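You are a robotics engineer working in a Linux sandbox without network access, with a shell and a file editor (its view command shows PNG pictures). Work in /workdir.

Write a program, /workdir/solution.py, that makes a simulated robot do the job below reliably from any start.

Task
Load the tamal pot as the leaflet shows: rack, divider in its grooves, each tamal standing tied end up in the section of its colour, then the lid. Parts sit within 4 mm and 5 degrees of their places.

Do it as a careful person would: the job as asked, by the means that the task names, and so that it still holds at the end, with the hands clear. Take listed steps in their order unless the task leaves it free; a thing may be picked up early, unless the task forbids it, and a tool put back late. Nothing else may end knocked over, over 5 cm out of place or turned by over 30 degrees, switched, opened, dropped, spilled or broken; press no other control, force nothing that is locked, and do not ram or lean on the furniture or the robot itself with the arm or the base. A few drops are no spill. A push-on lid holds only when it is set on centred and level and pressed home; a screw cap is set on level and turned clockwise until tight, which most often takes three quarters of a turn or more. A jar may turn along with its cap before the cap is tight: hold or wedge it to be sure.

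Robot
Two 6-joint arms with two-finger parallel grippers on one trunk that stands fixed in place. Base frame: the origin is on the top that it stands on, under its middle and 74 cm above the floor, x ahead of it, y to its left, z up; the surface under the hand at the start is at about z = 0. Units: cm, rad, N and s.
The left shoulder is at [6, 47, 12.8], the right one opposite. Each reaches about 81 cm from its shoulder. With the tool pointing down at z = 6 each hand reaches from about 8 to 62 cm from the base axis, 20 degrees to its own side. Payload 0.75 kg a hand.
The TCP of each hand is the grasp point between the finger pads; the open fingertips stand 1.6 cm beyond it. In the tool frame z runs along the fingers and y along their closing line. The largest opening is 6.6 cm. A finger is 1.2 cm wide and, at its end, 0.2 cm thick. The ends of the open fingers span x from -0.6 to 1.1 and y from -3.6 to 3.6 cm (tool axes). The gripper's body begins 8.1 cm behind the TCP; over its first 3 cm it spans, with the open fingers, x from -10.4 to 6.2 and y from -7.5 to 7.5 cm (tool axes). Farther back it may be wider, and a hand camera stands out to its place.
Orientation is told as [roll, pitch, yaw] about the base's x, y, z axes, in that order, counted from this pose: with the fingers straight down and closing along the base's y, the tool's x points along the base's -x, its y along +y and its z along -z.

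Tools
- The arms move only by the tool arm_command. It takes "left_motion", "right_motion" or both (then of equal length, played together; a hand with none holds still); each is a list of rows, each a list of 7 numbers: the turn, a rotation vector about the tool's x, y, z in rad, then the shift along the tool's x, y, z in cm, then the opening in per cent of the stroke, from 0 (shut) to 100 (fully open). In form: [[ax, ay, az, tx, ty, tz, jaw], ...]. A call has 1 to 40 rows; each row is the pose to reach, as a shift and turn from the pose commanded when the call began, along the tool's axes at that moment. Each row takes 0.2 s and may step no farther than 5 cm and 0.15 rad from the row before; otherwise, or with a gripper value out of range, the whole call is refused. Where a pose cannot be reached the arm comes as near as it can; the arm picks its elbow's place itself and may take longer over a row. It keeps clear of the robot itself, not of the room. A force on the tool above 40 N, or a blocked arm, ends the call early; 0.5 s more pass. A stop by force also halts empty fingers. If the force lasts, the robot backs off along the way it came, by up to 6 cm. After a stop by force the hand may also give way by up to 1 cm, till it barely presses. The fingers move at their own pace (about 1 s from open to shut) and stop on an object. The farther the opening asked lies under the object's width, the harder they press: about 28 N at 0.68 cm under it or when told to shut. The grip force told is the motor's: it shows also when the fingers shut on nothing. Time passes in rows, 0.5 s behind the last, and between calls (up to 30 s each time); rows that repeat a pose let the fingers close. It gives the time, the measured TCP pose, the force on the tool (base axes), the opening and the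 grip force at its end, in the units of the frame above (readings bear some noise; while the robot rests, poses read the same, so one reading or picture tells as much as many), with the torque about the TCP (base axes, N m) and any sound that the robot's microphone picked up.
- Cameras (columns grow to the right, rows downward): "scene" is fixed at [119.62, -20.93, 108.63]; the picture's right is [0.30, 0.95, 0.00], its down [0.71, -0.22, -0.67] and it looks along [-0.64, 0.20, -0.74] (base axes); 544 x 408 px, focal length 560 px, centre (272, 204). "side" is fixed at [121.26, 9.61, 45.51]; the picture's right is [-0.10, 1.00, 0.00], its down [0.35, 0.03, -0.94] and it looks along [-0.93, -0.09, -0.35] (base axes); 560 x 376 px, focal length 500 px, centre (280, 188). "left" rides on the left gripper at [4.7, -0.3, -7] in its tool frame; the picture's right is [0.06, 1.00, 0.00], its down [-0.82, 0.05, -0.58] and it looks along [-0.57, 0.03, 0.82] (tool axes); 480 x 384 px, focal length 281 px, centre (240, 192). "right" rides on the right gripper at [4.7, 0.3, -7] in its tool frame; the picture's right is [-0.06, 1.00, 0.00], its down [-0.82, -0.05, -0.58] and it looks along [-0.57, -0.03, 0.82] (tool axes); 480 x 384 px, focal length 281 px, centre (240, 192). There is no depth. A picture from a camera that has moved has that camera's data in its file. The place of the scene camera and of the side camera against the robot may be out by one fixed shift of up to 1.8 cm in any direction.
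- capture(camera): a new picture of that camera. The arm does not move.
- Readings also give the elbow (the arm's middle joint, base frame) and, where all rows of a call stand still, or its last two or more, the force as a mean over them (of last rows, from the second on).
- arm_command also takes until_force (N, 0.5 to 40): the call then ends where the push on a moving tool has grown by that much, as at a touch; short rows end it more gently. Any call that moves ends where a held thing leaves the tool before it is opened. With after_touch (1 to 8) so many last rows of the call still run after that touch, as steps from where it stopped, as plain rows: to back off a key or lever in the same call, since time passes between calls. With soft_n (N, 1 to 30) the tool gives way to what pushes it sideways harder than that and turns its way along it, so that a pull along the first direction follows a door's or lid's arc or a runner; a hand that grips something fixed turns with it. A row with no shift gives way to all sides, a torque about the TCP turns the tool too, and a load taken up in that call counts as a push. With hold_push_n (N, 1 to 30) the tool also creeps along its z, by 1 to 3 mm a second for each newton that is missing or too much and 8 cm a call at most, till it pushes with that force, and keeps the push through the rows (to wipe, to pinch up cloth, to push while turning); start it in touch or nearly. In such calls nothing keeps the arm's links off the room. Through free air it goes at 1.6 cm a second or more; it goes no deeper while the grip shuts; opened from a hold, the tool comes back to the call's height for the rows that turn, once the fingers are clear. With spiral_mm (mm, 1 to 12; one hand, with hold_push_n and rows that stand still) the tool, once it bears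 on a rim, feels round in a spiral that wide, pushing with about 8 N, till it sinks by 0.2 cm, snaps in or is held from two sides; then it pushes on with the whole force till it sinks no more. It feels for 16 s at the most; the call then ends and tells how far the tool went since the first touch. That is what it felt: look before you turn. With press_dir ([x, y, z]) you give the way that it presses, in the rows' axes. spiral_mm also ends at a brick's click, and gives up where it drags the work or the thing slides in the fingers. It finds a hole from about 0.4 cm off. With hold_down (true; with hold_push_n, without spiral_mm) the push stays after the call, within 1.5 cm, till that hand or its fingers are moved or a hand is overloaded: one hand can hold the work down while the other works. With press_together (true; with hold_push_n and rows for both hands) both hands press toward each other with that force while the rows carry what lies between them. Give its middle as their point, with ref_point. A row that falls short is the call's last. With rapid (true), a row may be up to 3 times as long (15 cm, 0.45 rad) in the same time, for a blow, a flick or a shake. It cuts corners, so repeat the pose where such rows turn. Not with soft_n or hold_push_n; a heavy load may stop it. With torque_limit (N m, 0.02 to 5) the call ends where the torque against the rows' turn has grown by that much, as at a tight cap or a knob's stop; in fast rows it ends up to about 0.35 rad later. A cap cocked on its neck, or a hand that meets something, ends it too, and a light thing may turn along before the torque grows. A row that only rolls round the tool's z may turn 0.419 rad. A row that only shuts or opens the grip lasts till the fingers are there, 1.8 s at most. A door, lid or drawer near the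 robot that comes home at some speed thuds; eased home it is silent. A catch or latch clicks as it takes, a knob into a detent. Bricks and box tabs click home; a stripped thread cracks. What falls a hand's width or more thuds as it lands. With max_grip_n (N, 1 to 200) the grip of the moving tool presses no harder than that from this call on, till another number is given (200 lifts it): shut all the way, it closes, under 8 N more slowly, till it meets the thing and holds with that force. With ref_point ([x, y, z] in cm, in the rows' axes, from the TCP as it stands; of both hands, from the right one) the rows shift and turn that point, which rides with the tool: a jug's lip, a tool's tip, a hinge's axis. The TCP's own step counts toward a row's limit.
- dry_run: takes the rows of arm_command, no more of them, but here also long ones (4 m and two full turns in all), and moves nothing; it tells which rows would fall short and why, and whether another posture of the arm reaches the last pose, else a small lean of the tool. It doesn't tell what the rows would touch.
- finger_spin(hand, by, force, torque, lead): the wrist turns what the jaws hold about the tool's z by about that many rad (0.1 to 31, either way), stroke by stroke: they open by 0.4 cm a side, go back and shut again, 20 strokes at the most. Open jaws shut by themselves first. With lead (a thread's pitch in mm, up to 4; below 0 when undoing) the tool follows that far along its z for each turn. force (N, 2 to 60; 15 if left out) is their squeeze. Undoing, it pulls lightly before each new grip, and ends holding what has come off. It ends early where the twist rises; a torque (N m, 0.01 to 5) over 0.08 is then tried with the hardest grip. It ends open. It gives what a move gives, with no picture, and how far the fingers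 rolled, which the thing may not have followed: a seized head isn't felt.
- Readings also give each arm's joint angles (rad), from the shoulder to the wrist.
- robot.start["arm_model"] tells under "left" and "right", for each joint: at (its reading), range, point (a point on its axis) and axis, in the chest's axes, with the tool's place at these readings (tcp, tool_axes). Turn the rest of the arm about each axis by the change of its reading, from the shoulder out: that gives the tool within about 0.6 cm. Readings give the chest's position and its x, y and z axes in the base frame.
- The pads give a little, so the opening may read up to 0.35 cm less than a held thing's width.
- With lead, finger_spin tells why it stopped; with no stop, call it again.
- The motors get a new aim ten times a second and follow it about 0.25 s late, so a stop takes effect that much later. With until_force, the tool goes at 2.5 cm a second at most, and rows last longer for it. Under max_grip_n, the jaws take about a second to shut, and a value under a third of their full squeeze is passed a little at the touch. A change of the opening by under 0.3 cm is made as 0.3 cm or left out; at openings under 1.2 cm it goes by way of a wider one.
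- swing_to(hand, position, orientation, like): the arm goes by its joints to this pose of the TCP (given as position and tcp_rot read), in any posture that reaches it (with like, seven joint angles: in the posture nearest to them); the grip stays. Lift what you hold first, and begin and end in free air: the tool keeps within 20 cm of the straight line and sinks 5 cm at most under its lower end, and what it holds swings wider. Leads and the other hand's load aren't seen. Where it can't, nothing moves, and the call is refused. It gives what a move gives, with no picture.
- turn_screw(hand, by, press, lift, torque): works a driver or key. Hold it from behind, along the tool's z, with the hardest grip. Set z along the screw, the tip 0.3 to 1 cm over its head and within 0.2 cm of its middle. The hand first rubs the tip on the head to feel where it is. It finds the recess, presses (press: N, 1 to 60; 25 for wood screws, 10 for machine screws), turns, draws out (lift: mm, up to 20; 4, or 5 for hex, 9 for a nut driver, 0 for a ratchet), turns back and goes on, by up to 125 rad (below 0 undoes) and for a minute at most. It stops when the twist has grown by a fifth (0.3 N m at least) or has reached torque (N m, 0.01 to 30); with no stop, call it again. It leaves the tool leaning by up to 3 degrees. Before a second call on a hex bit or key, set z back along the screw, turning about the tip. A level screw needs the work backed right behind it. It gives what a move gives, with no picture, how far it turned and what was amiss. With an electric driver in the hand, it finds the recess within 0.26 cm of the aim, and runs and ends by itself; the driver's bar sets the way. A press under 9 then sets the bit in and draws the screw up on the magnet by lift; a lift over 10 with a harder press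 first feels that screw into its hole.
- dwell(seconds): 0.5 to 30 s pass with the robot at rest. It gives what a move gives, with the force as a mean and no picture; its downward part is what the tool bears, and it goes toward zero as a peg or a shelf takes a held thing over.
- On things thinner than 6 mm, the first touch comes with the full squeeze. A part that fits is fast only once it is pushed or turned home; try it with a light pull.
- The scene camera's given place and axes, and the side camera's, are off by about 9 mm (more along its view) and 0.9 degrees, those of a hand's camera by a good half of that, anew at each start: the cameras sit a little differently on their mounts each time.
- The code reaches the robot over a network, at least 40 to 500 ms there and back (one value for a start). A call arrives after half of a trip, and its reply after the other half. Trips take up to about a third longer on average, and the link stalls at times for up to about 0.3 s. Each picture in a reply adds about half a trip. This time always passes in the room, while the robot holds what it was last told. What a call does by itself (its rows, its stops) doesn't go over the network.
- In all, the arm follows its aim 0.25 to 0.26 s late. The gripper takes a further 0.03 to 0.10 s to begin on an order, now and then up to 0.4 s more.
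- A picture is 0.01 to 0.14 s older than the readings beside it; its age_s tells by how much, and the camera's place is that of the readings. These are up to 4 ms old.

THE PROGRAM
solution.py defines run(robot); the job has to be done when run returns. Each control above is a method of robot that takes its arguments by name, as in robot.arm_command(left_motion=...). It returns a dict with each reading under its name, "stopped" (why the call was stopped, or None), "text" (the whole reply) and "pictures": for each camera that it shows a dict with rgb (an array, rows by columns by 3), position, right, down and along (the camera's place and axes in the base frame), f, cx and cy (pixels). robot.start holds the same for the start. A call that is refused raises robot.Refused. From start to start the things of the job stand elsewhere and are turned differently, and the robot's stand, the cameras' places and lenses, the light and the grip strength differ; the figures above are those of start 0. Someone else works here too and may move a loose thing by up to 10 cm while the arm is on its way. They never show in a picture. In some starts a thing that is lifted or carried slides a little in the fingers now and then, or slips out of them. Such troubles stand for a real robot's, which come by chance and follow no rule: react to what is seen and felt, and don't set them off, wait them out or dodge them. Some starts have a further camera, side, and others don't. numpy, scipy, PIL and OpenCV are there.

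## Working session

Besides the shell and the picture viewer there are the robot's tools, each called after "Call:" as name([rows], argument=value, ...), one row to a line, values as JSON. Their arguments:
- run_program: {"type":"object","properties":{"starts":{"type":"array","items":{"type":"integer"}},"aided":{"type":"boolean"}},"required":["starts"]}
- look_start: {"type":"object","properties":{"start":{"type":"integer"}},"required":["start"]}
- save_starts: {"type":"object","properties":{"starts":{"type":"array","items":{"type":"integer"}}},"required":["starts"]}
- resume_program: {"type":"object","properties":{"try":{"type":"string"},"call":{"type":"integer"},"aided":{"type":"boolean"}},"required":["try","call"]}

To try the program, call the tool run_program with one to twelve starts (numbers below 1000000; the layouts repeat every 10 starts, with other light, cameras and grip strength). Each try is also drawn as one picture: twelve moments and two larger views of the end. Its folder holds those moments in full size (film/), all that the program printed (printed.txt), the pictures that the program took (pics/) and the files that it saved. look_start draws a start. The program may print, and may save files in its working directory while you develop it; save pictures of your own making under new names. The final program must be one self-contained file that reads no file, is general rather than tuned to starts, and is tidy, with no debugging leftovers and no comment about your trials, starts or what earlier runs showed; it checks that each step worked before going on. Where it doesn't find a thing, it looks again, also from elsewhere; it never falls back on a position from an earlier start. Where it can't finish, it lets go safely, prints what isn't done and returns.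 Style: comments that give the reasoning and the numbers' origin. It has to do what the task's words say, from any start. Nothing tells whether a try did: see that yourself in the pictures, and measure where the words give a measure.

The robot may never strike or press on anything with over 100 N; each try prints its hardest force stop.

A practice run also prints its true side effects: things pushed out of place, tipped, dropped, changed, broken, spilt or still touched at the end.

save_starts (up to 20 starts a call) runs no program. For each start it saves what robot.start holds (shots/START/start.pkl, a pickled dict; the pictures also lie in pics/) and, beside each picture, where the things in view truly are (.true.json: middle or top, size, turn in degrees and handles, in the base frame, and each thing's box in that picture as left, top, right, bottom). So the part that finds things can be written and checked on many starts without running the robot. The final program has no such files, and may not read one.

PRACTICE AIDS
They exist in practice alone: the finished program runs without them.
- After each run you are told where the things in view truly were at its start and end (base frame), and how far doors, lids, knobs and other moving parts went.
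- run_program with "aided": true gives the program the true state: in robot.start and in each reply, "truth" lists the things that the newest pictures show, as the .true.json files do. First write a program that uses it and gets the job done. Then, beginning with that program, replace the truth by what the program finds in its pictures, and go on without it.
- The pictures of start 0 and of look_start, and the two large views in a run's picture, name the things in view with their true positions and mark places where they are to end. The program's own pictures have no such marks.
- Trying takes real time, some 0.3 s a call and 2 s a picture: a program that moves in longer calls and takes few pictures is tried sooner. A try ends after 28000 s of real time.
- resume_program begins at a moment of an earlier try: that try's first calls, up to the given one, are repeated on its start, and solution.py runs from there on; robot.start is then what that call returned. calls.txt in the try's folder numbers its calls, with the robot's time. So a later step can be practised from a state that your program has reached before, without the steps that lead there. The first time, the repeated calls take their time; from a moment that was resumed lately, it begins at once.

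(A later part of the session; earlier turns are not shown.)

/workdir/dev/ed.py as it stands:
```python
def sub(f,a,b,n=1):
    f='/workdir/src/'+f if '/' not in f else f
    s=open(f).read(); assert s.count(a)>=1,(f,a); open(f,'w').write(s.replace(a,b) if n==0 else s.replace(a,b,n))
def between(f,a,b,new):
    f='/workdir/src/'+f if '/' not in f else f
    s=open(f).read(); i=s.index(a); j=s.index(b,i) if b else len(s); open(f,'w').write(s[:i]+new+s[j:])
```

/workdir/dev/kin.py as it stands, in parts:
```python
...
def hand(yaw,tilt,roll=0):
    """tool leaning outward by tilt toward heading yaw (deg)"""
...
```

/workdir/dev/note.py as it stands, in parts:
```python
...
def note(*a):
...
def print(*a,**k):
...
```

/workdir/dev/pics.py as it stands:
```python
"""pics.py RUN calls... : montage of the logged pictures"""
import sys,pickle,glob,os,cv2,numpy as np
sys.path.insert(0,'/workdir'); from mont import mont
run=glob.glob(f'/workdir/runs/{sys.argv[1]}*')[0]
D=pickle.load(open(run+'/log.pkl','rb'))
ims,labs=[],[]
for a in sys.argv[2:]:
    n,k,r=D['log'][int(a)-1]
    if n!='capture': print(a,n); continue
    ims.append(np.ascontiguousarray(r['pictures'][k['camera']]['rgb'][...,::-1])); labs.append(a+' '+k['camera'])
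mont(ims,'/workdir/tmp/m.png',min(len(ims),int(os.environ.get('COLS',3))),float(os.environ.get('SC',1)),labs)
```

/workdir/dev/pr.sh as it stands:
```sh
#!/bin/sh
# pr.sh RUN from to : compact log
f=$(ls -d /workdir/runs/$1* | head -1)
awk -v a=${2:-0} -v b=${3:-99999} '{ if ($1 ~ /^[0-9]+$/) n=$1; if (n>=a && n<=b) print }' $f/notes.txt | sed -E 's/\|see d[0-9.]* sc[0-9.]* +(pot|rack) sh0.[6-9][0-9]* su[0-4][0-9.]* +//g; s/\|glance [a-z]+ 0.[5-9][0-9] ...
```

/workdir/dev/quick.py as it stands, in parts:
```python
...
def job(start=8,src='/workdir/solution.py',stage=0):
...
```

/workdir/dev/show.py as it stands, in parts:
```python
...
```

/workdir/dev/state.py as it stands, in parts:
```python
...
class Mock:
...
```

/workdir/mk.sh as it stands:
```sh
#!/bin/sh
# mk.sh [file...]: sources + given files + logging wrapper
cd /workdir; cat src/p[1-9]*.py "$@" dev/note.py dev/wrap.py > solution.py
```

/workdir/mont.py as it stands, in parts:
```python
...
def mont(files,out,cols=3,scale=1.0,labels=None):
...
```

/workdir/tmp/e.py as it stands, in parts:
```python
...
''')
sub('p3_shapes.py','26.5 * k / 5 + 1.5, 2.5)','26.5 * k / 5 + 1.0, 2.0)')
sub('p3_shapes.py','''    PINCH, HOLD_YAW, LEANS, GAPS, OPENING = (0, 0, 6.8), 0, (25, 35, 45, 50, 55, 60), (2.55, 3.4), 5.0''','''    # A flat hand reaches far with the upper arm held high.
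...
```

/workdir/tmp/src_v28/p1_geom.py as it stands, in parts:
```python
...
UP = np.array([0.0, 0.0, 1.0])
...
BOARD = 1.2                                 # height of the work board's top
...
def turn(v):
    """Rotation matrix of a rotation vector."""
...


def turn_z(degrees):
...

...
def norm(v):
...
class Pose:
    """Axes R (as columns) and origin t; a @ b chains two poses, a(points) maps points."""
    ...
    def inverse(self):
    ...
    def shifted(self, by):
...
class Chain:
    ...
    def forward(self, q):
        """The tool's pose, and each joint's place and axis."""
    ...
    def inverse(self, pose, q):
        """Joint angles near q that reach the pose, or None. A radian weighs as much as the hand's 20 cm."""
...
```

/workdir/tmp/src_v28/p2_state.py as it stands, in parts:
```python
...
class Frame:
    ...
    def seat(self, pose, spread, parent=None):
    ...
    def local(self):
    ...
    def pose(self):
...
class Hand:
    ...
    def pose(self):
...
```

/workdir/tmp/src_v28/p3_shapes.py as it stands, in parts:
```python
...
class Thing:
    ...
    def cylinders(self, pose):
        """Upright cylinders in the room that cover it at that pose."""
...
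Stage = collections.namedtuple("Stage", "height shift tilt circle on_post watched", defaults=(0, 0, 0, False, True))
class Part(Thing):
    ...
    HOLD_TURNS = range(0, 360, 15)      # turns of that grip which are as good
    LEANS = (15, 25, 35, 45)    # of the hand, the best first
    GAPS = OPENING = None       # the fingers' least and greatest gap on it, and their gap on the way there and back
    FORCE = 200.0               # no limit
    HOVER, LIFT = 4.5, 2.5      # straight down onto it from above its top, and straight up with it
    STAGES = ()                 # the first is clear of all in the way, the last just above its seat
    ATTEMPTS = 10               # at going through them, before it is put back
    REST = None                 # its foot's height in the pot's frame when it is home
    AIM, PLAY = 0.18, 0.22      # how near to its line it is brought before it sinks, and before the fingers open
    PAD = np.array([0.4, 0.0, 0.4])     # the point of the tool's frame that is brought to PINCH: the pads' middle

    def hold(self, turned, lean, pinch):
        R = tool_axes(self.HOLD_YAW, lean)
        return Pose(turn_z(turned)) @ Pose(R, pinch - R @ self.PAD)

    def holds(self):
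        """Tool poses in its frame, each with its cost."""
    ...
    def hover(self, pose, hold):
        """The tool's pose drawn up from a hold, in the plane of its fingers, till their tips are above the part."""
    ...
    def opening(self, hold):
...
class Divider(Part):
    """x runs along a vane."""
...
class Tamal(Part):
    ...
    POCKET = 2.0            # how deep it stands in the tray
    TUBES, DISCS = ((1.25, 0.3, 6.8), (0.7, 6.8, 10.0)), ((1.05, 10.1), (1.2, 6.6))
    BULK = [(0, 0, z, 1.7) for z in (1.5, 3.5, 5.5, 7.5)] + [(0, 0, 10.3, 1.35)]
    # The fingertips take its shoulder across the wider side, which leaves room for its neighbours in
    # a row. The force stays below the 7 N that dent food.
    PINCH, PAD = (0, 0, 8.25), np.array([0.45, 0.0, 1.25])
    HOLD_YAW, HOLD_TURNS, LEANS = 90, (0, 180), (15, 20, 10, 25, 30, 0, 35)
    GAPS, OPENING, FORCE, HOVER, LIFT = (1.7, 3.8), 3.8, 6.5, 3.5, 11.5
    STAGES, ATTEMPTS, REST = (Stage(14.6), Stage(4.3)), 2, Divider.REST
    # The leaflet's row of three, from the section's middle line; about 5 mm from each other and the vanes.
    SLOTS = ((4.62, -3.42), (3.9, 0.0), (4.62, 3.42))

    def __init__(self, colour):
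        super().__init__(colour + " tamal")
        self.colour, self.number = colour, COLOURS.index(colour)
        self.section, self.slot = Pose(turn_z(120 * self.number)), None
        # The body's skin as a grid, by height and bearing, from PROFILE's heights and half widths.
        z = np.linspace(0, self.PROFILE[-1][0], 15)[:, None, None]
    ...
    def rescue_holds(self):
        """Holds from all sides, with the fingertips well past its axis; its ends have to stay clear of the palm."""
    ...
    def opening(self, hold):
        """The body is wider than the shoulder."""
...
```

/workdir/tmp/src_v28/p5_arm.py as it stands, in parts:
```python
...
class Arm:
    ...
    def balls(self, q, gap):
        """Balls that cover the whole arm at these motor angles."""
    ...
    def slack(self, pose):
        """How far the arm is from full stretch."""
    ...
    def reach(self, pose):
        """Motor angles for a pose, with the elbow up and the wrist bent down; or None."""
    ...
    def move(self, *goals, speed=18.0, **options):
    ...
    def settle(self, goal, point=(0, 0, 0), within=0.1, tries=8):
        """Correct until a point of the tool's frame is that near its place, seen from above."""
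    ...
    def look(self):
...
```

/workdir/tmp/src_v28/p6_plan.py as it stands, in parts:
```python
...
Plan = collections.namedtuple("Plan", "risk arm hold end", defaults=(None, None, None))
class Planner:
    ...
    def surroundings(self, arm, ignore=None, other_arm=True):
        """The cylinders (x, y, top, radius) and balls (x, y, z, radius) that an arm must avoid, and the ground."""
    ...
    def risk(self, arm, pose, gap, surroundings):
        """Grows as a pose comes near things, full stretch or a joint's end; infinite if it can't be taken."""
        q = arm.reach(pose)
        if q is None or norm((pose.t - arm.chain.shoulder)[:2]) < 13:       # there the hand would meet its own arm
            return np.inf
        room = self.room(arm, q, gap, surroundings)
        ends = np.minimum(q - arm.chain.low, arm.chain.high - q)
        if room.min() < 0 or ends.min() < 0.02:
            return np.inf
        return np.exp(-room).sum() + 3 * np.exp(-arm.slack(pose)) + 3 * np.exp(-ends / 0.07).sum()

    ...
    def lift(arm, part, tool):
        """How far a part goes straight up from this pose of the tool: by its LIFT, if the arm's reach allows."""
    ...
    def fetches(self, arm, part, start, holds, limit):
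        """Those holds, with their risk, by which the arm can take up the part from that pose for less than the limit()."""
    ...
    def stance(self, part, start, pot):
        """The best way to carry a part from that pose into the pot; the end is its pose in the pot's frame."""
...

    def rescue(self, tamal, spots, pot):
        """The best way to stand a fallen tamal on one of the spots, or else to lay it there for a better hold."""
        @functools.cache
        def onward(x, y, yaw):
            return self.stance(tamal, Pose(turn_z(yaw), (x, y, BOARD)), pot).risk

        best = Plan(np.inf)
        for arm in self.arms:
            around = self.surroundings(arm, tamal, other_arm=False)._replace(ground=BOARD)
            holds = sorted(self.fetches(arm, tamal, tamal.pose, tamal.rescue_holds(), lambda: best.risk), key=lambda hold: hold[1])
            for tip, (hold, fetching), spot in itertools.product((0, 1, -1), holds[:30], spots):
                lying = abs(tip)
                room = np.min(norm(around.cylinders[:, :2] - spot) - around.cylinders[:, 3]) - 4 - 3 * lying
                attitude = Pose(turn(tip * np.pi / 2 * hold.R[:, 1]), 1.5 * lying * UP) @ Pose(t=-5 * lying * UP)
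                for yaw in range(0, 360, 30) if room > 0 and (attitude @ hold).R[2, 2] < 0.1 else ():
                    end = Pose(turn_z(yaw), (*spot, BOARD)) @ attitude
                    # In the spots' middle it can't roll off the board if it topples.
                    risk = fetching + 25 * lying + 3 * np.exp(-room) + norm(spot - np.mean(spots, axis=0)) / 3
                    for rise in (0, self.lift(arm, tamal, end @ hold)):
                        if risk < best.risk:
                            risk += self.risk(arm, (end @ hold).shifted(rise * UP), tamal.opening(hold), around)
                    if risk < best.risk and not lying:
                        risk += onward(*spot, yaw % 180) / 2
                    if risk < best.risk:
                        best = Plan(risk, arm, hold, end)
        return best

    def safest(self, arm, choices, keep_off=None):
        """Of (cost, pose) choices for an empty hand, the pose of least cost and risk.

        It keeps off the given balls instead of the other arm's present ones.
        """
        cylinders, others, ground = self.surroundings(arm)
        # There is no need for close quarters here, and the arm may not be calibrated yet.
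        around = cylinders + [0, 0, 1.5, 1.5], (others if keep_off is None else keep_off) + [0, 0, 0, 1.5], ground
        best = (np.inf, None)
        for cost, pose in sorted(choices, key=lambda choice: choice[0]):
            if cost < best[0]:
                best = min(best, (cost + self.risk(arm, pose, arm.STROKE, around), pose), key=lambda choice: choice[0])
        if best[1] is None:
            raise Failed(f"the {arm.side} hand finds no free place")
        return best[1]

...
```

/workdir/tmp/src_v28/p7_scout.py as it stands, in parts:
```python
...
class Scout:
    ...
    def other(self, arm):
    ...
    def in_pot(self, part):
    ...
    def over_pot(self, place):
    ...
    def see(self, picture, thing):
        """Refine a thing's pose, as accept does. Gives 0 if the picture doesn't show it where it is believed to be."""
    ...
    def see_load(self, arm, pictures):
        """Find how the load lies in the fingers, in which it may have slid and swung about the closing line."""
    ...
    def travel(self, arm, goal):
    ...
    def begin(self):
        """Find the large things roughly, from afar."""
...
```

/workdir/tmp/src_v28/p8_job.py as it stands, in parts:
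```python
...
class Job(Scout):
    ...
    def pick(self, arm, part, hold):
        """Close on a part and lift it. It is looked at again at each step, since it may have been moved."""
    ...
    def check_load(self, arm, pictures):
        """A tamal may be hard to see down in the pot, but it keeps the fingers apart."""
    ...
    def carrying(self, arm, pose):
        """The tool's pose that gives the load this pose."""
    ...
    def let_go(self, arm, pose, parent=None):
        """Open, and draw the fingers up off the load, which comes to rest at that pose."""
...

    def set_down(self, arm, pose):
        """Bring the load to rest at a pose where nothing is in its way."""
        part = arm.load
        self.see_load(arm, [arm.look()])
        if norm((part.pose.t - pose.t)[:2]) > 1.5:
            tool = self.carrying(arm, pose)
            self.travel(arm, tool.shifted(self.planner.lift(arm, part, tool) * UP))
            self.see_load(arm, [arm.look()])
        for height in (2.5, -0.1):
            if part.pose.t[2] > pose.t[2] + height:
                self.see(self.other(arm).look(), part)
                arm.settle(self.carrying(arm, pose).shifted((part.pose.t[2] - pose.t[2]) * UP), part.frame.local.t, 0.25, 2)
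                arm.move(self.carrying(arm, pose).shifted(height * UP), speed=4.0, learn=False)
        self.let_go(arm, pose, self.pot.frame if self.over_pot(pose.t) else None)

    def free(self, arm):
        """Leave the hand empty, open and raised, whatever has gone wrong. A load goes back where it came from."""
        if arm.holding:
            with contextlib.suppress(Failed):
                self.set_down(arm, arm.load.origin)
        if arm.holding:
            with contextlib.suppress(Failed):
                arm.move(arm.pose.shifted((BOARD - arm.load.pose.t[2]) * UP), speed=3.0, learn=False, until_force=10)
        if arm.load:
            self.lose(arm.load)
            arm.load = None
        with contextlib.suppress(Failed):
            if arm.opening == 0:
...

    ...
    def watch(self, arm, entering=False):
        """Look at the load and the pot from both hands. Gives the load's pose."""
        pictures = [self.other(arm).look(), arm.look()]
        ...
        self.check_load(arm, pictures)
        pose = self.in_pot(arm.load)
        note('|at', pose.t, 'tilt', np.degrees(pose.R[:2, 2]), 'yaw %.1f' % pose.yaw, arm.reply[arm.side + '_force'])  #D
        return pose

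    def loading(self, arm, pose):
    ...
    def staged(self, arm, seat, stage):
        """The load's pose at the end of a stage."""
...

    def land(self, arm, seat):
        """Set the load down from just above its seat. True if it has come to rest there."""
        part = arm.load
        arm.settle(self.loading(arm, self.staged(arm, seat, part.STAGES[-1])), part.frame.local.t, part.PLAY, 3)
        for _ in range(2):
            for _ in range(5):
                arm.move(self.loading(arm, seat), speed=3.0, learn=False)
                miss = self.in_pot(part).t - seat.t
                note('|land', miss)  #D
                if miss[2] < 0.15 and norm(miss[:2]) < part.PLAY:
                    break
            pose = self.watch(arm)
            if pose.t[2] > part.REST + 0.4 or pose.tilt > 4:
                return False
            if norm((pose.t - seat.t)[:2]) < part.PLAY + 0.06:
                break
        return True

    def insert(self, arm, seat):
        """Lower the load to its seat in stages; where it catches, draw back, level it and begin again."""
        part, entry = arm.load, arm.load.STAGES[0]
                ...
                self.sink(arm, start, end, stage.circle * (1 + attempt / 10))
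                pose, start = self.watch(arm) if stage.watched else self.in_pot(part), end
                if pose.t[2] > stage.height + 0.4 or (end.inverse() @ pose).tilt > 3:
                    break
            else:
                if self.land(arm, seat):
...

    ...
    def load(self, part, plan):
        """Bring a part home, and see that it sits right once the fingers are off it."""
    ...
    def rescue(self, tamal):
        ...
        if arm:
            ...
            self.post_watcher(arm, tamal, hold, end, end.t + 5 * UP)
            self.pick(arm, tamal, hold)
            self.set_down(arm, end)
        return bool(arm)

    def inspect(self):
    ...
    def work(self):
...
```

View /workdir/tmp/m.png

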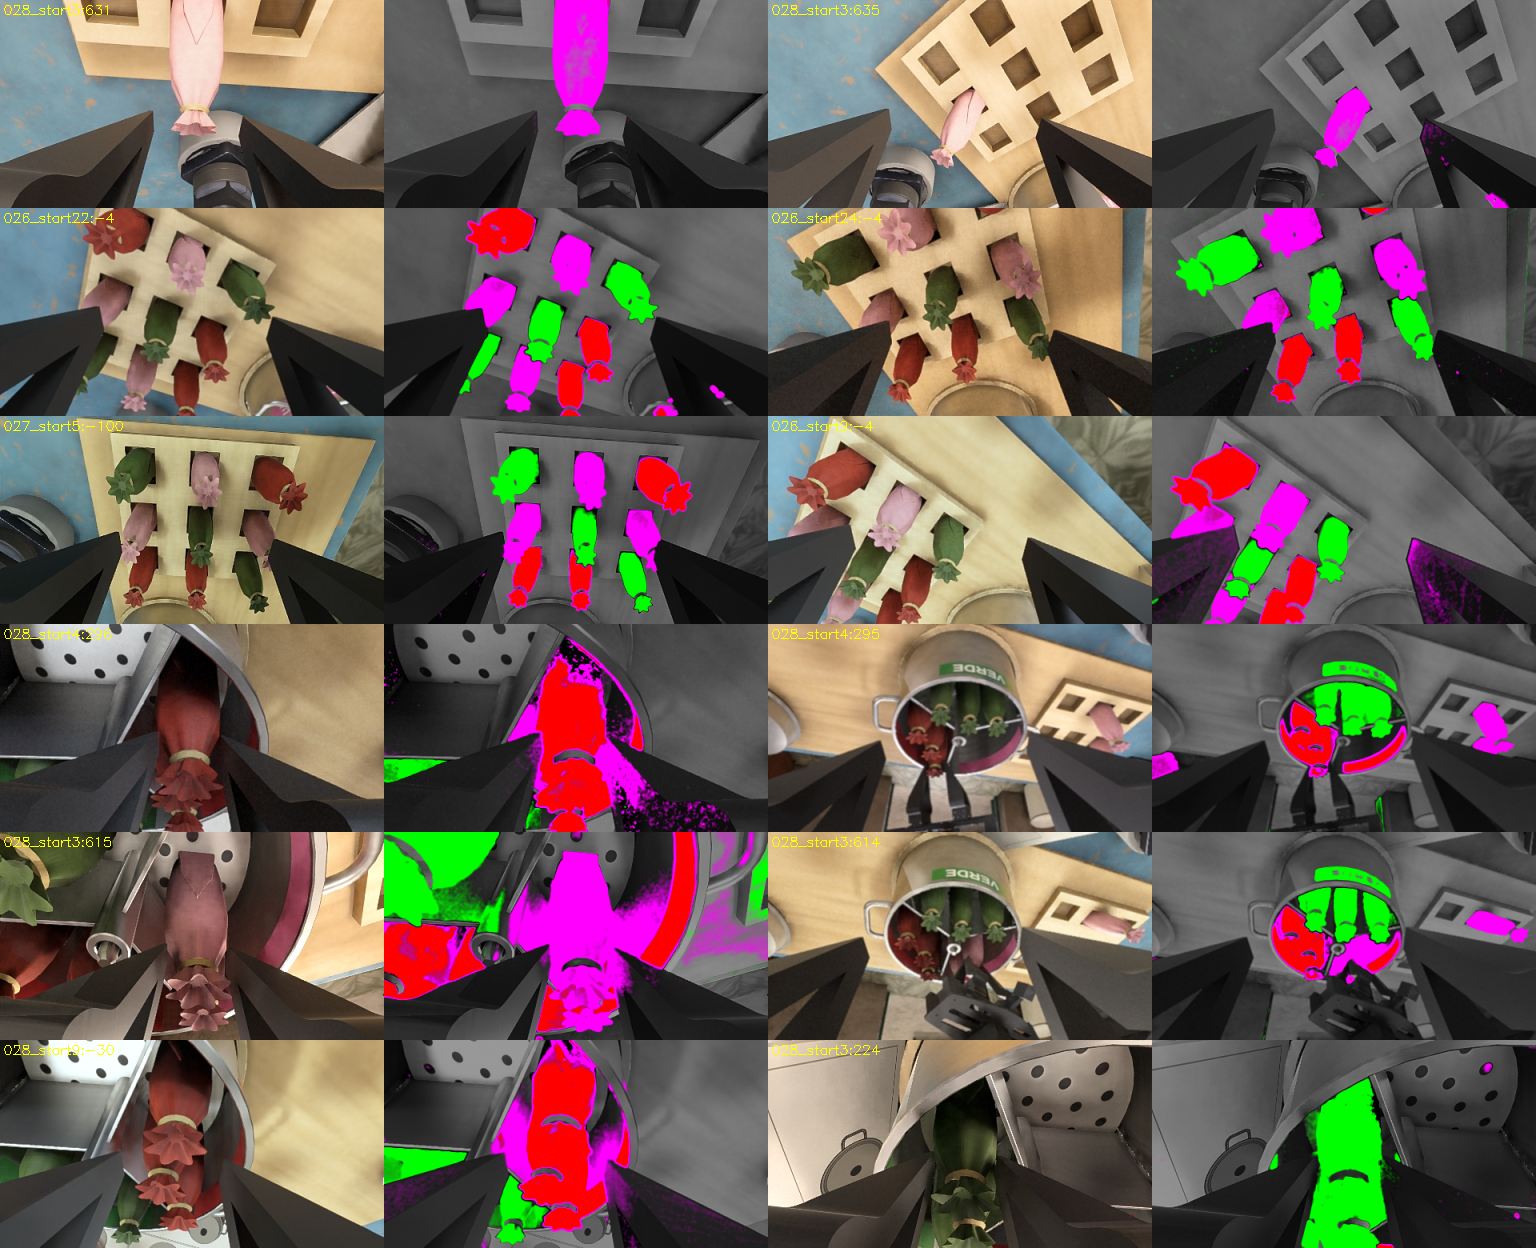

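```bash
cd /workdir && python dev/show.py 028_start3 300 311 | cut -c1-220; python - <<'E'
import pickle
L=pickle.load(open('/workdir/runs/028_start3/log.pkl','rb'))['log']
for i in list(range(196,210))+list(range(233,247))+list(range(299,313)):
    n,k,r=L[i-1]
    if n=='capture': print(i,k['camera'],[(t['centre'],t['tilt']) for t in r['truth'] if t['name']=='green tamal' and not (t['centre'][2]==9.4)])
E
python dev/pics.py 028_start3 201 236 303 
```

```text
300 arm_command left 26 [  0.02  -0.01   0.02  -2.22  -0.56 -11.17   0.  ] {} t 595.9 pos [22.67, -0.27, 25.6] F [-1.6, 4.8, -3.3] gap 2.66 gf 5.6  []
301 capture {'camera': 'left'}
302 arm_command left 25 [ 0.36  0.09  1.52 19.86  9.98 -2.49  0.  ] {} t 602.3 pos [13.99, 20.27, 23.43] F [-0.4, 0.9, -1.1] gap 2.66 gf 5.0  []
303 capture {'camera': 'left'}
304 capture {'camera': 'right'}
305 arm_command left 4 [ 0.01 -0.02  0.    0.04 -0.06 -0.15  0.  ] {} t 604.8 pos [13.96, 20.32, 23.46] F [0.1, -0.8, -0.3] gap 2.66 gf 5.8  []
306 arm_command left 22 [-0.   -0.   -0.02  2.16  0.94  8.82  0.  ] {} t 609.9 pos [14.12, 20.09, 14.36] F [-0.9, 0.6, -1.0] gap 2.66 gf 5.8  []
307 capture {'camera': 'right'}
308 arm_command left 9 [-0.    0.   -0.    0.63  0.27  2.53  0.  ] {} t 612.7 pos [14.12, 19.53, 12.29] F [-1.2, -1.5, 6.6] gap 2.81 gf 7.6  []
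309 arm_command left 3 [ 0.  0.  0.  0.  0.  0. 60.] {'max_grip_n': 200.0} t 614.1 pos [14.27, 19.74, 12.12] F [0.4, 0.3, 0.6] gap 3.91 gf 0.1  []
310 arm_command left 8 [-0.02 -0.    0.01 -1.07 -0.18 -3.73 60.  ] {} t 616.4 pos [14.29, 19.88, 15.66] F [-0.2, 0.5, 0.5] gap 3.91 gf 0.2  []
311 arm_command left 10 [ 0.    0.    0.01 -1.16 -0.38 -4.89 60.  ] {} t 619.1 pos [14.37, 20.01, 20.82] F [0.2, -0.6, 0.2] gap 3.91 gf 0.0  []
196 right [([13.4, 19.1, 6.4], 0)]
198 left [([13.4, 19.1, 6.4], 0)]
201 left [([13.4, 19.1, 6.4], 0)]
206 left [([13.3, 19.3, 17.9], 0)]
208 right [([21.9, -1.9, 20.9], 0)]
209 left [([21.9, -1.9, 20.9], 0)]
234 left [([22.3, -1.9, 20.2], 1)]
236 left [([13.8, 19.0, 18.2], 1)]
237 right [([13.8, 19.0, 18.2], 1)]
241 right [([13.7, 19.1, 9.0], 1)]
246 scene [([13.7, 19.2, 6.4], 0)]
299 left []
301 left [([22.2, -1.9, 20.8], 3)]
303 left [([13.9, 19.2, 18.4], 2)]
304 right [([13.9, 19.2, 18.4], 2)]
307 right [([14.0, 19.3, 9.3], 2)]
312 scene [([11.4, 16.9, 5.6], 57)]
```

```bash
cd /workdir && cat > tmp/noway.py <<'E'
import sys,numpy as np,io,contextlib; sys.path.insert(0,'/workdir/dev')
from state import *
np.set_printoptions(precision=2,suppress=True,linewidth=200)
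G,D=load(sys.argv[1]); M=G['ROBOT']=Mock(D,int(sys.argv[2])); job=G['Job'](M)
P=G['Planner']; old=P.way; out=sys.stdout
def way(s,arm,goal,speed):
    try: return old(s,arm,goal,speed)
    except G['Failed']:
        print('\nNO WAY at',len(M.log),arm.side,'from',arm.pose.t,arm.pose.R[:,2],'q',np.degrees(arm.hand.q),'to',goal.t,goal.R[:,2],'q',None if arm.reach(goal) is None else np.degrees(arm.reach(goal)),'slack',arm.slack(arm.pose),arm.slack(goal),'other',job.other(arm).pose.t,file=out)
        oroom=P.room; calls=[]
        def room(a,q,gap,sur,load=None):
            r=oroom(a,q,gap,sur,load); r2=oroom(a,q,gap,sur._replace(balls=sur.balls[:0]),load); calls.append((r.min(),r.argmin(),r2.min(),r2.argmin(),q)); return r
        P.room=staticmethod(room)
        try: old(s,arm,goal,speed)
        except G['Failed']: pass
        P.room=staticmethod(oroom)
        starts=[i for i,c in enumerate(calls) if np.allclose(c[4],arm.hand.q,atol=1e-9)]+[len(calls)]
        for a,b in zip(starts,starts[1:]):
            c=min(calls[a:b],key=lambda c:c[0]); c2=min(calls[a:b],key=lambda c:c[2])
            print('  path',b-a,'start %.1f end %.1f min %.1f ball %d at'%(calls[a][0],calls[b-1][0],c[0],c[1]),arm.chain.forward(c[4])[0].t,'| without other arm %.1f ball %d'%c2[2:4],file=out)
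        raise
P.way=way
with contextlib.redirect_stdout(io.StringIO()):
    try: job.begin(); job.work()
    except End: pass
E
OPENBLAS_NUM_THREADS=1 python tmp/noway.py 028_start3 399 2>&1 | cut -c1-260 | awk '/NO WAY/{n=0} n++<12'
```

```text
NO WAY at 333 left from [11.2  16.49 18.6 ] [ 0.04 -0.2  -0.98] q [ 79.08 -17.09 115.79   2.35  72.13 -47.4 ] to [46.01 -8.83 10.95] [-0.16 -0.7  -0.7 ] q None slack 23.678824210422327 -0.7572258381442438 other [ 33.01 -20.54  18.96]

NO WAY at 397 right from [47.12 -8.45 22.33] [ 0.28  0.18 -0.94] q [44.26 29.31 50.41 -2.16 80.54  5.29] to [22.71 -1.63 25.85] [ 0.2  -0.24 -0.95] q None slack 3.274352055517248 -0.3329779564473938 other [20.85 13.98 26.83]
```

```bash
cd /workdir && python - <<'E'
import sys; sys.path.insert(0,'/workdir/dev')
from ed import *
sub('p3_shapes.py','''    AIM, PLAY = 0.18, 0.22 ''','''    HANG = 0.4                  # it has caught on something if it stays that far above a stage
    AIM, PLAY = 0.18, 0.22 ''')
sub('p3_shapes.py','''    STAGES, ATTEMPTS, REST = (Stage(14.6), Stage(4.3)), 2, Divider.REST
''','''    # Down in the pot, its neighbours and their mirror images confuse its outline, so it goes by feel there.
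    STAGES, ATTEMPTS, REST, HANG = (Stage(14.6), Stage(4.3, watched=False)), 3, Divider.REST, 0.8
''')
sub('p6_plan.py','3 * np.exp(-arm.slack(pose))','8 * np.exp(-arm.slack(pose) / 1.5)')
between('p6_plan.py','    def rescue(self, tamal','    def safest(','''    def footing(self, arm, tamal, holds, spots, pot, best=Plan(np.inf)):
        """The best way to stand a tamal on one of the spots by one of the holds, or else to lay it there for a better hold."""
        @functools.cache
        def onward(x, y, yaw):
            return self.stance(tamal, Pose(turn_z(yaw), (x, y, BOARD)), pot).risk

        around = self.surroundings(arm, tamal, other_arm=bool(arm.load))._replace(ground=BOARD)
        for tip, (hold, fetching), spot in itertools.product((0, 1, -1), holds, spots):
            lying = abs(tip)
            room = np.min(norm(around.cylinders[:, :2] - spot) - around.cylinders[:, 3]) - 4 - 3 * lying
            attitude = Pose(turn(tip * np.pi / 2 * hold.R[:, 1]), 1.5 * lying * UP) @ Pose(t=-5 * lying * UP)
            for yaw in range(0, 360, 30) if room > 0 and (attitude @ hold).R[2, 2] < 0.1 else ():
                end = Pose(turn_z(yaw), (*spot, BOARD)) @ attitude
                # In the spots' middle it can't roll off the board if it topples.
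                risk = fetching + 25 * lying + 3 * np.exp(-room) + norm(spot - np.mean(spots, axis=0)) / 3
                for rise in (0, self.lift(arm, tamal, end @ hold)):
                    if risk < best.risk:
                        risk += self.risk(arm, (end @ hold).shifted(rise * UP), tamal.opening(hold), around)
                if risk < best.risk and not lying:
                    risk += onward(*spot, yaw % 180) / 2
                if risk < best.risk:
                    best = Plan(risk, arm, hold, end)
        return best

    def rescue(self, tamal, spots, pot):
        """The best way to take up a tamal in any attitude and give it a footing."""
        best = Plan(np.inf)
        for arm in self.arms:
            holds = sorted(self.fetches(arm, tamal, tamal.pose, tamal.rescue_holds(), lambda: best.risk), key=lambda hold: hold[1])
            best = self.footing(arm, tamal, holds[:30], spots, pot, best)
        return best

''')
sub('p8_job.py','''            self.pick(arm, tamal, hold)
            self.set_down(arm, end)
''','''            self.pick(arm, tamal, hold)
            # It swings in the fingers as it comes off its support, so the true hold may call for another end.
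            self.set_down(arm, self.planner.footing(arm, tamal, [(tamal.frame.local.inverse(), 0)], spots, self.pot).end or end)
''')
between('p8_job.py','    def set_down(','    def free(','''    def arrived(self, arm, pose, goal):
        """Whether the load, at that pose, has come down to its goal. One that is held up also wedges the fingers apart."""
        return (arm.holding and arm.hand.gap < arm.load_gap + 0.4
                and pose.t[2] < goal.t[2] + arm.load.HANG and (goal.inverse() @ pose).tilt < 3.5)

    def set_down(self, arm, pose):
        """Bring the load to rest at a pose outside the pot, or where it was taken from."""
        part = arm.load
        self.see_load(arm, [arm.look()])
        if norm((part.pose.t - pose.t)[:2]) > 1.5:
            tool = self.carrying(arm, pose)
            self.travel(arm, tool.shifted(self.planner.lift(arm, part, tool) * UP))
        # A tamal may catch on its pocket's edge.
        for attempt in range(3):
            if attempt or part.pose.t[2] > pose.t[2] + 2.5:
                arm.move(self.carrying(arm, pose).shifted(3 * UP), speed=5.0)
                self.check_load(arm, [arm.look()])
                self.see(self.other(arm).look(), part)
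            arm.settle(self.carrying(arm, pose).shifted((part.pose.t[2] - pose.t[2]) * UP), part.frame.local.t, 0.15, 4)
            arm.move(self.carrying(arm, pose).shifted(-0.1 * UP), speed=3.0, learn=False)
            self.see_load(arm, [arm.look()])
            note('|down', part.pose.t - pose.t, (pose.inverse() @ part.pose).tilt)  #D
            if self.arrived(arm, part.pose, pose):
                break
        self.let_go(arm, pose, self.pot.frame if self.over_pot(pose.t) else None)

''')
sub('p8_job.py','''        """Look at the load and the pot from both hands. Gives the load's pose."""''','''        """Look at the load and the pot from both hands."""''')
sub('p8_job.py','''        pose = self.in_pot(arm.load)
        note('|at', pose.t, 'tilt', np.degrees(pose.R[:2, 2]), 'yaw %.1f' % pose.yaw, arm.reply[arm.side + '_force'])  #D
        return pose
''','''        pose = self.in_pot(arm.load)  #D
        note('|at', pose.t, 'tilt', np.degrees(pose.R[:2, 2]), 'yaw %.1f' % pose.yaw, arm.reply[arm.side + '_force'])  #D
''')
between('p8_job.py','    def land(','    def insert(','''    def land(self, arm, seat):
        """Set the load down from just above its seat. True if it has come to rest there."""
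        part, last = arm.load, arm.load.STAGES[-1]
        arm.settle(self.loading(arm, self.staged(arm, seat, last)), part.frame.local.t, part.PLAY, 3)
        for _ in range(2):
            for _ in range(5):
                arm.move(self.loading(arm, seat), speed=3.0, learn=False)
                miss = self.in_pot(part).t - seat.t
                note('|land', miss)  #D
                if miss[2] < 0.4 * part.HANG and norm(miss[:2]) < part.PLAY:
                    break
            if last.watched:
                self.watch(arm)
            if not self.arrived(arm, self.in_pot(part), seat):
                return False
            if norm((self.in_pot(part).t - seat.t)[:2]) < part.PLAY + 0.06:
                break
        return True

''')
sub('p8_job.py','''                pose, start = self.watch(arm) if stage.watched else self.in_pot(part), end
                if pose.t[2] > stage.height + 0.4 or (end.inverse() @ pose).tilt > 3:
                    break
''','''                if stage.watched:
                    self.watch(arm)
                if not self.arrived(arm, self.in_pot(part), end):
                    break
                start = end
''')
E
./mk.sh; cat dev/quick.py
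```

```text
"""quick.job(start): a Job with things put at their true places and an uncalibrated arm; for planner tests"""
import sys,pickle,json,glob,numpy as np,types
def job(start=8,src='/workdir/solution.py',stage=0):
    G={}; exec(compile(open(src).read().split('# ---- development wrapper')[0],src,'exec'),G); G['note']=lambda *a:None
    st=pickle.load(open(f'/workdir/shots/{start}/start.pkl','rb'))
    J=G['Job'](types.SimpleNamespace(start=st)); Pose,tz,sp=G['Pose'],G['turn_z'],G['spread_of'](.1,.1,.1)
    L=json.load(open(glob.glob(f'/workdir/shots/{start}/pics/*scene*.true.json')[0])); L=L if isinstance(L,list) else L['things']
    lf=[t for t in L if t['name']=='leaflet'][0]; yaw=lf['yaw']-90
    J.put(J.leaflet,Pose(tz(yaw),np.r_[lf['centre'][:2],0]+9.0*G['heading'](yaw)),sp)
    J.put(J.pot,Pose(tz(225),(27.95,-1.12,1.2)),sp); J.put(J.rack,Pose(tz(15),(42.8,-18,1.2)),sp)
    J.put(J.divider,Pose(tz(-15),(50.75,1.25,1.2)),sp); J.put(J.lid,Pose(tz(0),(62.8,-16.8,1.2)),sp)
    for t,p in zip(J.tamales,[(13.4,19.1),(22.6,19.8),(4.2,18.4),(14.1,28.3),(12.7,9.9),(17.7,14.8),(18.4,24.0),(9.2,23.3),(8.5,14.1)]):
        J.put(t,Pose(tz(135),(*p,1.2)),sp); J.planner.fixtures.append((*p,3.2,4.7))
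    for k,t in enumerate(J.tamales): t.slot=G['Tamal'].SLOTS[k%3]
    order=[J.rack,J.divider,*J.tamales,J.lid]
    for t in order[:stage]:
        seat=Pose(tz(60),(0,0,t.REST)) if t not in J.tamales else t.section@Pose(tz(90),(*t.slot,t.REST))
        J.put(t,J.pot.pose@seat,sp,J.pot.frame); J.done.add(t)
    return G,J
```

```bash
cd /workdir && python - <<'E'
import sys; sys.path.insert(0,'/workdir/dev')
from ed import *
between('p8_job.py','    def set_down(','    def free(','''    def set_down(self, arm, pose):
        """Bring the load to rest at a pose on the board, or where it was taken from."""
        part = arm.load
        self.see_load(arm, [arm.look()])
        if norm((part.pose.t - pose.t)[:2]) > 1.5:
            tool = self.carrying(arm, pose)
            self.travel(arm, tool.shifted(self.planner.lift(arm, part, tool) * UP))
            self.see_load(arm, [arm.look()])
        # A tamal may catch on its pocket's edge; then it is raised and lowered again.
        for attempt in range(3):
            if attempt:
                arm.move(arm.pose.shifted(2.5 * UP), speed=5.0)
            for height in (2.5, -0.1):
                if part.pose.t[2] > pose.t[2] + height:
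                    self.see(self.other(arm).look(), part)
                    arm.settle(self.carrying(arm, pose).shifted((part.pose.t[2] - pose.t[2]) * UP), part.frame.local.t, 0.18, 3)
                    arm.move(self.carrying(arm, pose).shifted(height * UP), speed=4.0, learn=False)
                    self.see_load(arm, [arm.look()])
            note('|down', part.pose.t - pose.t, (pose.inverse() @ part.pose).tilt)  #D
            if not arm.holding or self.arrived(arm, part.pose, pose):
                break
        self.let_go(arm, pose, self.pot.frame if self.over_pot(pose.t) else None)

''')
E
./mk.sh; cat > tmp/plans.py <<'E'
import sys,numpy as np; sys.path.insert(0,'/workdir/dev')
from quick import job
for s in (0,2,3,4,5,6,7,8,9,11):
    row='%d'%s
    for stage,name in ((0,'rack'),(1,'divider'),(11,'lid')):
        G,J=job(s,stage=stage); part=getattr(J,name); p=J.planner.stance(part,part.pose,J.pot)
        if not p.arm: row+=' | %s NONE'%name; continue
        a=p.arm; poses=[part.pose@p.hold,part.hover(part.pose,p.hold),(J.pot.pose@p.end@p.hold).shifted((part.STAGES[0].height-part.REST)*G['UP']),J.pot.pose@p.end@p.hold]
        sur=J.planner.surroundings(a,part,False)
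        row+=' | %s %s r%.1f lean %.0f slack %.1f room %.1f'%(name,a.side[0],p.risk,180-p.hold.tilt,min(map(a.slack,poses)),min(J.planner.room(a,a.reach(q),part.OPENING,sur).min() for q in poses))
    print(row)
E
OPENBLAS_NUM_THREADS=1 python tmp/plans.py
```

```text
0 | rack r r0.3 lean 25 slack 8.0 room 4.1 | divider l r3.1 lean 30 slack 4.1 room 1.4 | lid r r1.0 lean 45 slack 8.3 room 1.8
2 | rack r r0.3 lean 25 slack 7.8 room 4.1 | divider l r3.1 lean 30 slack 4.1 room 1.4 | lid r r1.3 lean 50 slack 9.0 room 1.0
3 | rack r r0.3 lean 25 slack 7.9 room 4.1 | divider l r3.1 lean 30 slack 4.1 room 1.4 | lid r r1.4 lean 45 slack 8.4 room 1.1
4 | rack r r0.3 lean 25 slack 7.9 room 4.1 | divider l r3.1 lean 30 slack 4.1 room 1.4 | lid r r0.8 lean 50 slack 9.0 room 1.7
5 | rack r r0.3 lean 25 slack 7.9 room 4.1 | divider l r3.1 lean 30 slack 4.1 room 1.4 | lid r r1.0 lean 45 slack 8.3 room 1.8
6 | rack r r0.3 lean 25 slack 8.0 room 4.1 | divider l r3.1 lean 30 slack 4.1 room 1.4 | lid r r1.4 lean 50 slack 9.0 room 1.1
7 | rack r r0.3 lean 25 slack 7.9 room 4.1 | divider l r3.1 lean 30 slack 4.1 room 1.4 | lid r r2.1 lean 55 slack 11.3 room 0.8
8 | rack r r0.3 lean 25 slack 8.0 room 4.1 | divider l r3.1 lean 30 slack 4.1 room 1.4 | lid r r1.1 lean 45 slack 8.3 room 1.7
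9 | rack r r0.3 lean 25 slack 7.8 room 4.1 | divider l r3.1 lean 30 slack 4.1 room 1.4 | lid r r1.5 lean 45 slack 8.3 room 1.0
11 | rack r r0.3 lean 25 slack 8.0 room 4.1 | divider l r3.1 lean 30 slack 4.1 room 1.4 | lid r r1.4 lean 50 slack 9.0 room 0.9
```

```bash
cd /workdir && grep -h "== lid" runs/028*/notes.txt | cut -c1-90; cat > tmp/lidroom.py <<'E'
import sys,numpy as np; sys.path.insert(0,'/workdir/dev')
from quick import job
np.set_printoptions(precision=1,suppress=True,linewidth=200)
for s in (7,3):
    G,J=job(s,stage=11); part=J.lid; a=J.arms[1]; sur=J.planner.surroundings(a,part,False)
    print('layout',s,'leaflet',J.leaflet.pose.t,J.leaflet.pose.yaw)
    for lean in (35,45,55,60,65,70):
        row='%d'%lean
        for turned in (-30,-15,0,15,30,45,60,75):
            hold=part.hold(turned,lean,part.PINCH); rs=[]
            for q in (part.pose@hold,):
                qq=a.reach(q)
                if qq is None: rs.append((-9,0)); continue
                r=J.planner.room(a,qq,part.OPENING,sur); rs.append((r.min(),r.argmin()))
            row+=' | %d: %.1f (%d)'%(turned,*min(rs))
        print(row)
E
OPENBLAS_NUM_THREADS=1 python tmp/lidroom.py
```

```text
== lid risk 1.7 right yaw 45 lean 50 seat 136 [ 62.86 -17.01   1.2 ]
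== lid risk 1.2 right yaw 30 lean 45 seat 135 [ 63.38 -15.83   1.19]
== lid risk 1.3 right yaw 45 lean 50 seat 135 [ 62.66 -16.51   1.19]
== lid risk 1.9 right yaw 45 lean 50 seat 136 [ 62.53 -16.74   1.2 ]
== lid risk 1.7 right yaw 30 lean 45 seat 135 [ 62.83 -16.41   1.2 ]
layout 7 leaflet [ 23.89 -20.91   0.  ] 40.0
35 | -30: -9.0 (0) | -15: -3.5 (22) | 0: -1.8 (22) | 15: -1.3 (30) | 30: -1.0 (30) | 45: -0.9 (22) | 60: -1.9 (22) | 75: -3.9 (22)
45 | -30: -3.8 (22) | -15: -2.4 (22) | 0: -1.0 (30) | 15: -0.0 (30) | 30: 0.2 (30) | 45: -0.2 (30) | 60: -1.1 (30) | 75: -2.9 (22)
55 | -30: -3.6 (22) | -15: -2.0 (22) | 0: -0.5 (30) | 15: 0.5 (30) | 30: 0.8 (30) | 45: 0.4 (30) | 60: -0.7 (30) | 75: -2.2 (22)
60 | -30: -3.4 (22) | -15: -2.0 (22) | 0: -0.5 (30) | 15: 0.6 (30) | 30: 0.8 (30) | 45: 0.5 (30) | 60: -0.6 (30) | 75: -2.2 (22)
65 | -30: -3.5 (22) | -15: -2.2 (22) | 0: -0.6 (30) | 15: 0.5 (30) | 30: 0.7 (30) | 45: 0.5 (30) | 60: -0.6 (30) | 75: -2.2 (22)
70 | -30: -3.6 (22) | -15: -2.4 (22) | 0: -0.8 (30) | 15: 0.2 (30) | 30: 0.5 (30) | 45: 0.2 (30) | 60: -0.7 (30) | 75: -2.2 (22)
layout 3 leaflet [ 28.61 -22.26   0.  ] 31.0
35 | -30: -9.0 (0) | -15: -2.7 (22) | 0: -1.2 (30) | 15: -0.5 (30) | 30: 0.2 (30) | 45: -0.5 (30) | 60: -1.4 (22) | 75: -2.9 (22)
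45 | -30: -3.9 (22) | -15: -1.4 (22) | 0: -0.2 (30) | 15: 0.5 (30) | 30: 1.1 (30) | 45: 0.4 (30) | 60: -0.1 (30) | 75: -1.8 (22)
55 | -30: -3.7 (22) | -15: -1.0 (22) | 0: 0.4 (30) | 15: 1.1 (30) | 30: 1.7 (30) | 45: 1.0 (30) | 60: 0.5 (30) | 75: -1.3 (22)
60 | -30: -3.7 (22) | -15: -1.0 (30) | 0: 0.5 (30) | 15: 1.1 (30) | 30: 1.8 (30) | 45: 1.1 (30) | 60: 0.6 (30) | 75: -1.4 (22)
65 | -30: -3.7 (22) | -15: -1.2 (30) | 0: 0.6 (30) | 15: 1.0 (30) | 30: 1.7 (30) | 45: 1.0 (30) | 60: 0.5 (30) | 75: -1.5 (22)
70 | -30: -3.7 (22) | -15: -1.5 (22) | 0: 0.3 (30) | 15: 0.7 (30) | 30: 1.4 (30) | 45: 0.8 (30) | 60: 0.3 (30) | 75: -1.7 (22)
```

```bash
cd /workdir && python - <<'E'
import pickle,glob
for run in sorted(glob.glob('runs/028*')):
    L=pickle.load(open(run+'/log.pkl','rb'))['log']; last=None; row=run
    for i,(n,k,r) in enumerate(L):
        if n=='capture':
            for t in r['truth']:
                if t['name']=='leaflet' and (t['centre'],t['tilt'],t['yaw'])!=last: last=(t['centre'],t['tilt'],t['yaw']); row+=' %d:%s'%(i+1,last)
    print(row)
E
W=170 sh dev/pr.sh 028_start2 28 62; python dev/show.py 028_start2 30 60 | grep -v capture | cut -c1-190
```

```text
runs/028_start2 4:([22.0, -28.2, 14.4], 3, 119.0) 40:([20.7, -28.3, 14.2], 6, 119.0)
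runs/028_start3 4:([20.9, -26.9, 13.9], 2, 121.0) 47:([20.4, -26.9, 13.9], 2, 121.0) 223:([20.4, -27.0, 13.9], 2, 121.0)
runs/028_start4 4:([24.4, -30.6, 13.3], 0, 132.0)
runs/028_start6 4:([15.1, -27.8, 13.3], 0, 146.0)
runs/028_start7 4:([17.0, -26.7, 13.3], 0, 130.0)
runs/028_start9 4:([18.8, -20.7, 13.3], 0, 137.0)
29 |see d0.30 sc0.70 sh0.84 su2.7 |hunt green tamal sc0.49 [23.43 19.41 1.22] axis [-0. 0.09 1. ]
31 |see d0.20 sc0.55 sh0.81 su1.0 |see d0.12 sc0.66 sh0.83 su1.3 |see d0.36 sc0.51 sh0.61 su2.1 |see d0.10 sc0.71 sh0.76 su0.5 |see d0.09 sc0.71 sh0.79 su0.8 |see d0.08 s
33 |see d0.27 sc0.53 sh0.81 su0.9 |see d0.11 sc0.60 sh0.73 su1.0 |see d0.27 sc0.61 sh0.67 su3.4 |see d0.09 sc0.69 sh0.76 su1.3 |see d0.08 sc0.67 sh0.65 su1.4 |see d0.08 s
34 |glance leaflet 0.73
== rack risk 0.1 right yaw 60 lean 15 seat 150 [ 42.73 -18.11 1.21]
40 |see d0.21 sc0.17 rack NO 
TROUBLE 
!! the rack is no longer where it was.
41 |glance rack 0.33 |disc rack sc0.78 [ 46.84 -23.57] sh0.92 su0.9 |glance leaflet 0.70
== rack risk 0.1 right yaw 61 lean 15 seat 151 [ 46.94 -23.58 1.2 ]
51 |gap 0.7
53 |gap 0.7 |load sc0.65 ang0 [ 0.19 0. -0.05] sh0.91 su0.4 
56 |see d0.29 sc0.00 pot NO |gap 0.7 |load sc0.67 ang0 [-0. 0. -0.] sh0.84 su1.9 sh0.88 su1.2 |at [-0.3 -0.14 12.77] tilt [-0.03 0.29] yaw 150.2 [0.5, 4.2, 0.6]
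57 |to [0. 0. 6.5]
60 |gap 0.7 |load sc0.66 ang0 [-0. 0. 0.] sh0.84 su1.5 sh0.89 su1.2 |at [-0.03 -0.11 6.61] tilt [0.32 0.36] yaw 151.4 [0.3, 2.4, -0.3] |to [0. 0. 1.4]
30 arm_command left 7 [  0.02   0.01   0.04  -1.83  -9.1   -0.8  100.  ] {} t 97.8 pos [14.65, 26.73, 23.06] F [-0.8, 0.2, -0.5] gap 6.59 gf 0.1  []
32 arm_command left 18 [ -0.01   0.01  -1.05  -3.33  -5.68   0.09 100.  ] {} t 103.0 pos [8.54, 24.37, 22.89] F [0.3, -0.5, -0.8] gap 6.59 gf 0.0  []
35 arm_command right 12 [  0.04   0.21   0.18  -0.22 -20.25   9.98 100.  ] {} t 107.3 pos [37.29, -22.25, 21.07] F [-0.2, 1.1, -0.9] gap 6.59 gf 0.0  []
37 arm_command left 13 [  0.14  -0.53   0.36 -15.05   0.24  -3.95 100.  ] {} t 111.3 pos [20.19, 14.61, 26.09] F [1.0, -0.1, 0.8] gap 6.59 gf 0.1  []
39 arm_command right 10 [-0.05 -0.26 -0.38 -7.12  0.08  4.13 48.48] {} t 114.1 pos [42.85, -17.73, 16.99] F [-0.3, -0.8, -0.4] gap 3.2 gf 0.1  []
42 arm_command right 12 [  0.07   0.26   0.52   7.59  -2.97  -5.94 100.  ] {} t 118.1 pos [40.91, -26.62, 21.29] F [-0.5, -0.4, -0.5] gap 6.59 gf 0.1  []
44 arm_command left 4 [ -0.01   0.01  -0.     0.34   0.41   0.03 100.  ] {} t 120.3 pos [20.41, 15.19, 26.08] F [0.7, -0.5, 1.0] gap 6.59 gf 0.1  []
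46 arm_command right 12 [-0.07 -0.25 -0.54 -6.89  0.1   4.37 48.48] {} t 123.6 pos [47.14, -23.29, 16.79] F [0.3, 0.1, 0.2] gap 3.2 gf 0.0  []
48 arm_command right 9 [-0.01 -0.   -0.01  1.01  0.41  4.39 48.48] {} t 126.2 pos [46.88, -23.34, 12.38] F [-1.2, -0.4, -1.1] gap 3.2 gf 0.0  []
50 arm_command right 4 [ 0.   -0.    0.   -0.07 -0.07  0.04 48.48] {} t 128.0 pos [47.13, -23.23, 12.2] F [1.0, -0.1, -0.6] gap 3.2 gf 0.1  []
51 arm_command right 3 [0. 0. 0. 0. 0. 0. 0.] {'max_grip_n': 200.0} t 129.5 pos [47.1, -23.18, 12.21] F [2.0, 1.6, -0.1] gap 0.7 gf 22.2  []
52 arm_command right 7 [-0.    0.    0.01  0.29  0.44 -2.6   0.  ] {} t 131.5 pos [46.14, -23.86, 14.36] F [1.3, 0.1, -1.4] gap 0.7 gf 22.1  []
54 arm_command right 36 [ -0.    -0.06   0.03 -15.03  25.41  -9.53   0.  ] {} t 140.5 pos [28.73, -0.46, 25.04] F [0.5, 4.2, 0.6] gap 0.7 gf 22.1  []
57 arm_command right 4 [-0.    0.   -0.01  0.19  0.06 -0.02  0.  ] {} t 143.4 pos [28.56, -0.7, 24.87] F [0.5, 1.3, -1.3] gap 0.7 gf 22.2  []
58 arm_command right 13 [-0.   -0.   -0.02  1.62  0.51  5.94  0.  ] {'until_force': 18} t 147.4 pos [28.44, -0.57, 18.92] F [0.3, 2.4, -0.3] gap 0.7 gf 22.1  []
```

```bash
cd /workdir && python - <<'E'
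import pickle,cv2,numpy as np,sys
sys.path.insert(0,'.'); from mont import mont
L=pickle.load(open('runs/028_start2/log.pkl','rb'))['log']
ims=[L[i-1][2]['pictures']['scene']['rgb'][:330,:330,::-1].copy() for i in (34,41)]
mont(ims,'tmp/m.png',2,2.2,['34','41'])
for i in (34,36,38,40,41): print(i,[t for t in L[i-1][2]['truth'] if t['name']=='leaflet'])
E
ls runs/028_start2/film
```

```text
34 [{'name': 'leaflet', 'centre': [22.0, -28.2, 14.4], 'size': [42.0, 19.3, 26.5], 'yaw': 119.0, 'tilt': 3, 'foot_top_z': [0.0, 28.7]}]
36 [{'name': 'leaflet', 'centre': [22.0, -28.2, 14.4], 'size': [42.0, 19.3, 26.5], 'yaw': 119.0, 'tilt': 3, 'foot_top_z': [0.0, 28.7]}]
38 [{'name': 'leaflet', 'centre': [22.0, -28.2, 14.4], 'size': [42.0, 19.3, 26.5], 'yaw': 119.0, 'tilt': 3, 'foot_top_z': [0.0, 28.7]}]
40 [{'name': 'leaflet', 'centre': [20.7, -28.3, 14.2], 'size': [42.0, 19.3, 26.5], 'yaw': 119.0, 'tilt': 6, 'foot_top_z': [0.0, 28.5]}]
41 [{'name': 'leaflet', 'centre': [20.7, -28.3, 14.2], 'size': [42.0, 19.3, 26.5], 'yaw': 119.0, 'tilt': 6, 'foot_top_z': [0.0, 28.5]}]
00_0s.png
01_48s.png
02_103s.png
03_161s.png
04_236s.png
05_303s.png
06_401s.png
07_535s.png
08_659s.png
09_770s.png
10_850s.png
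11_911s.png
```

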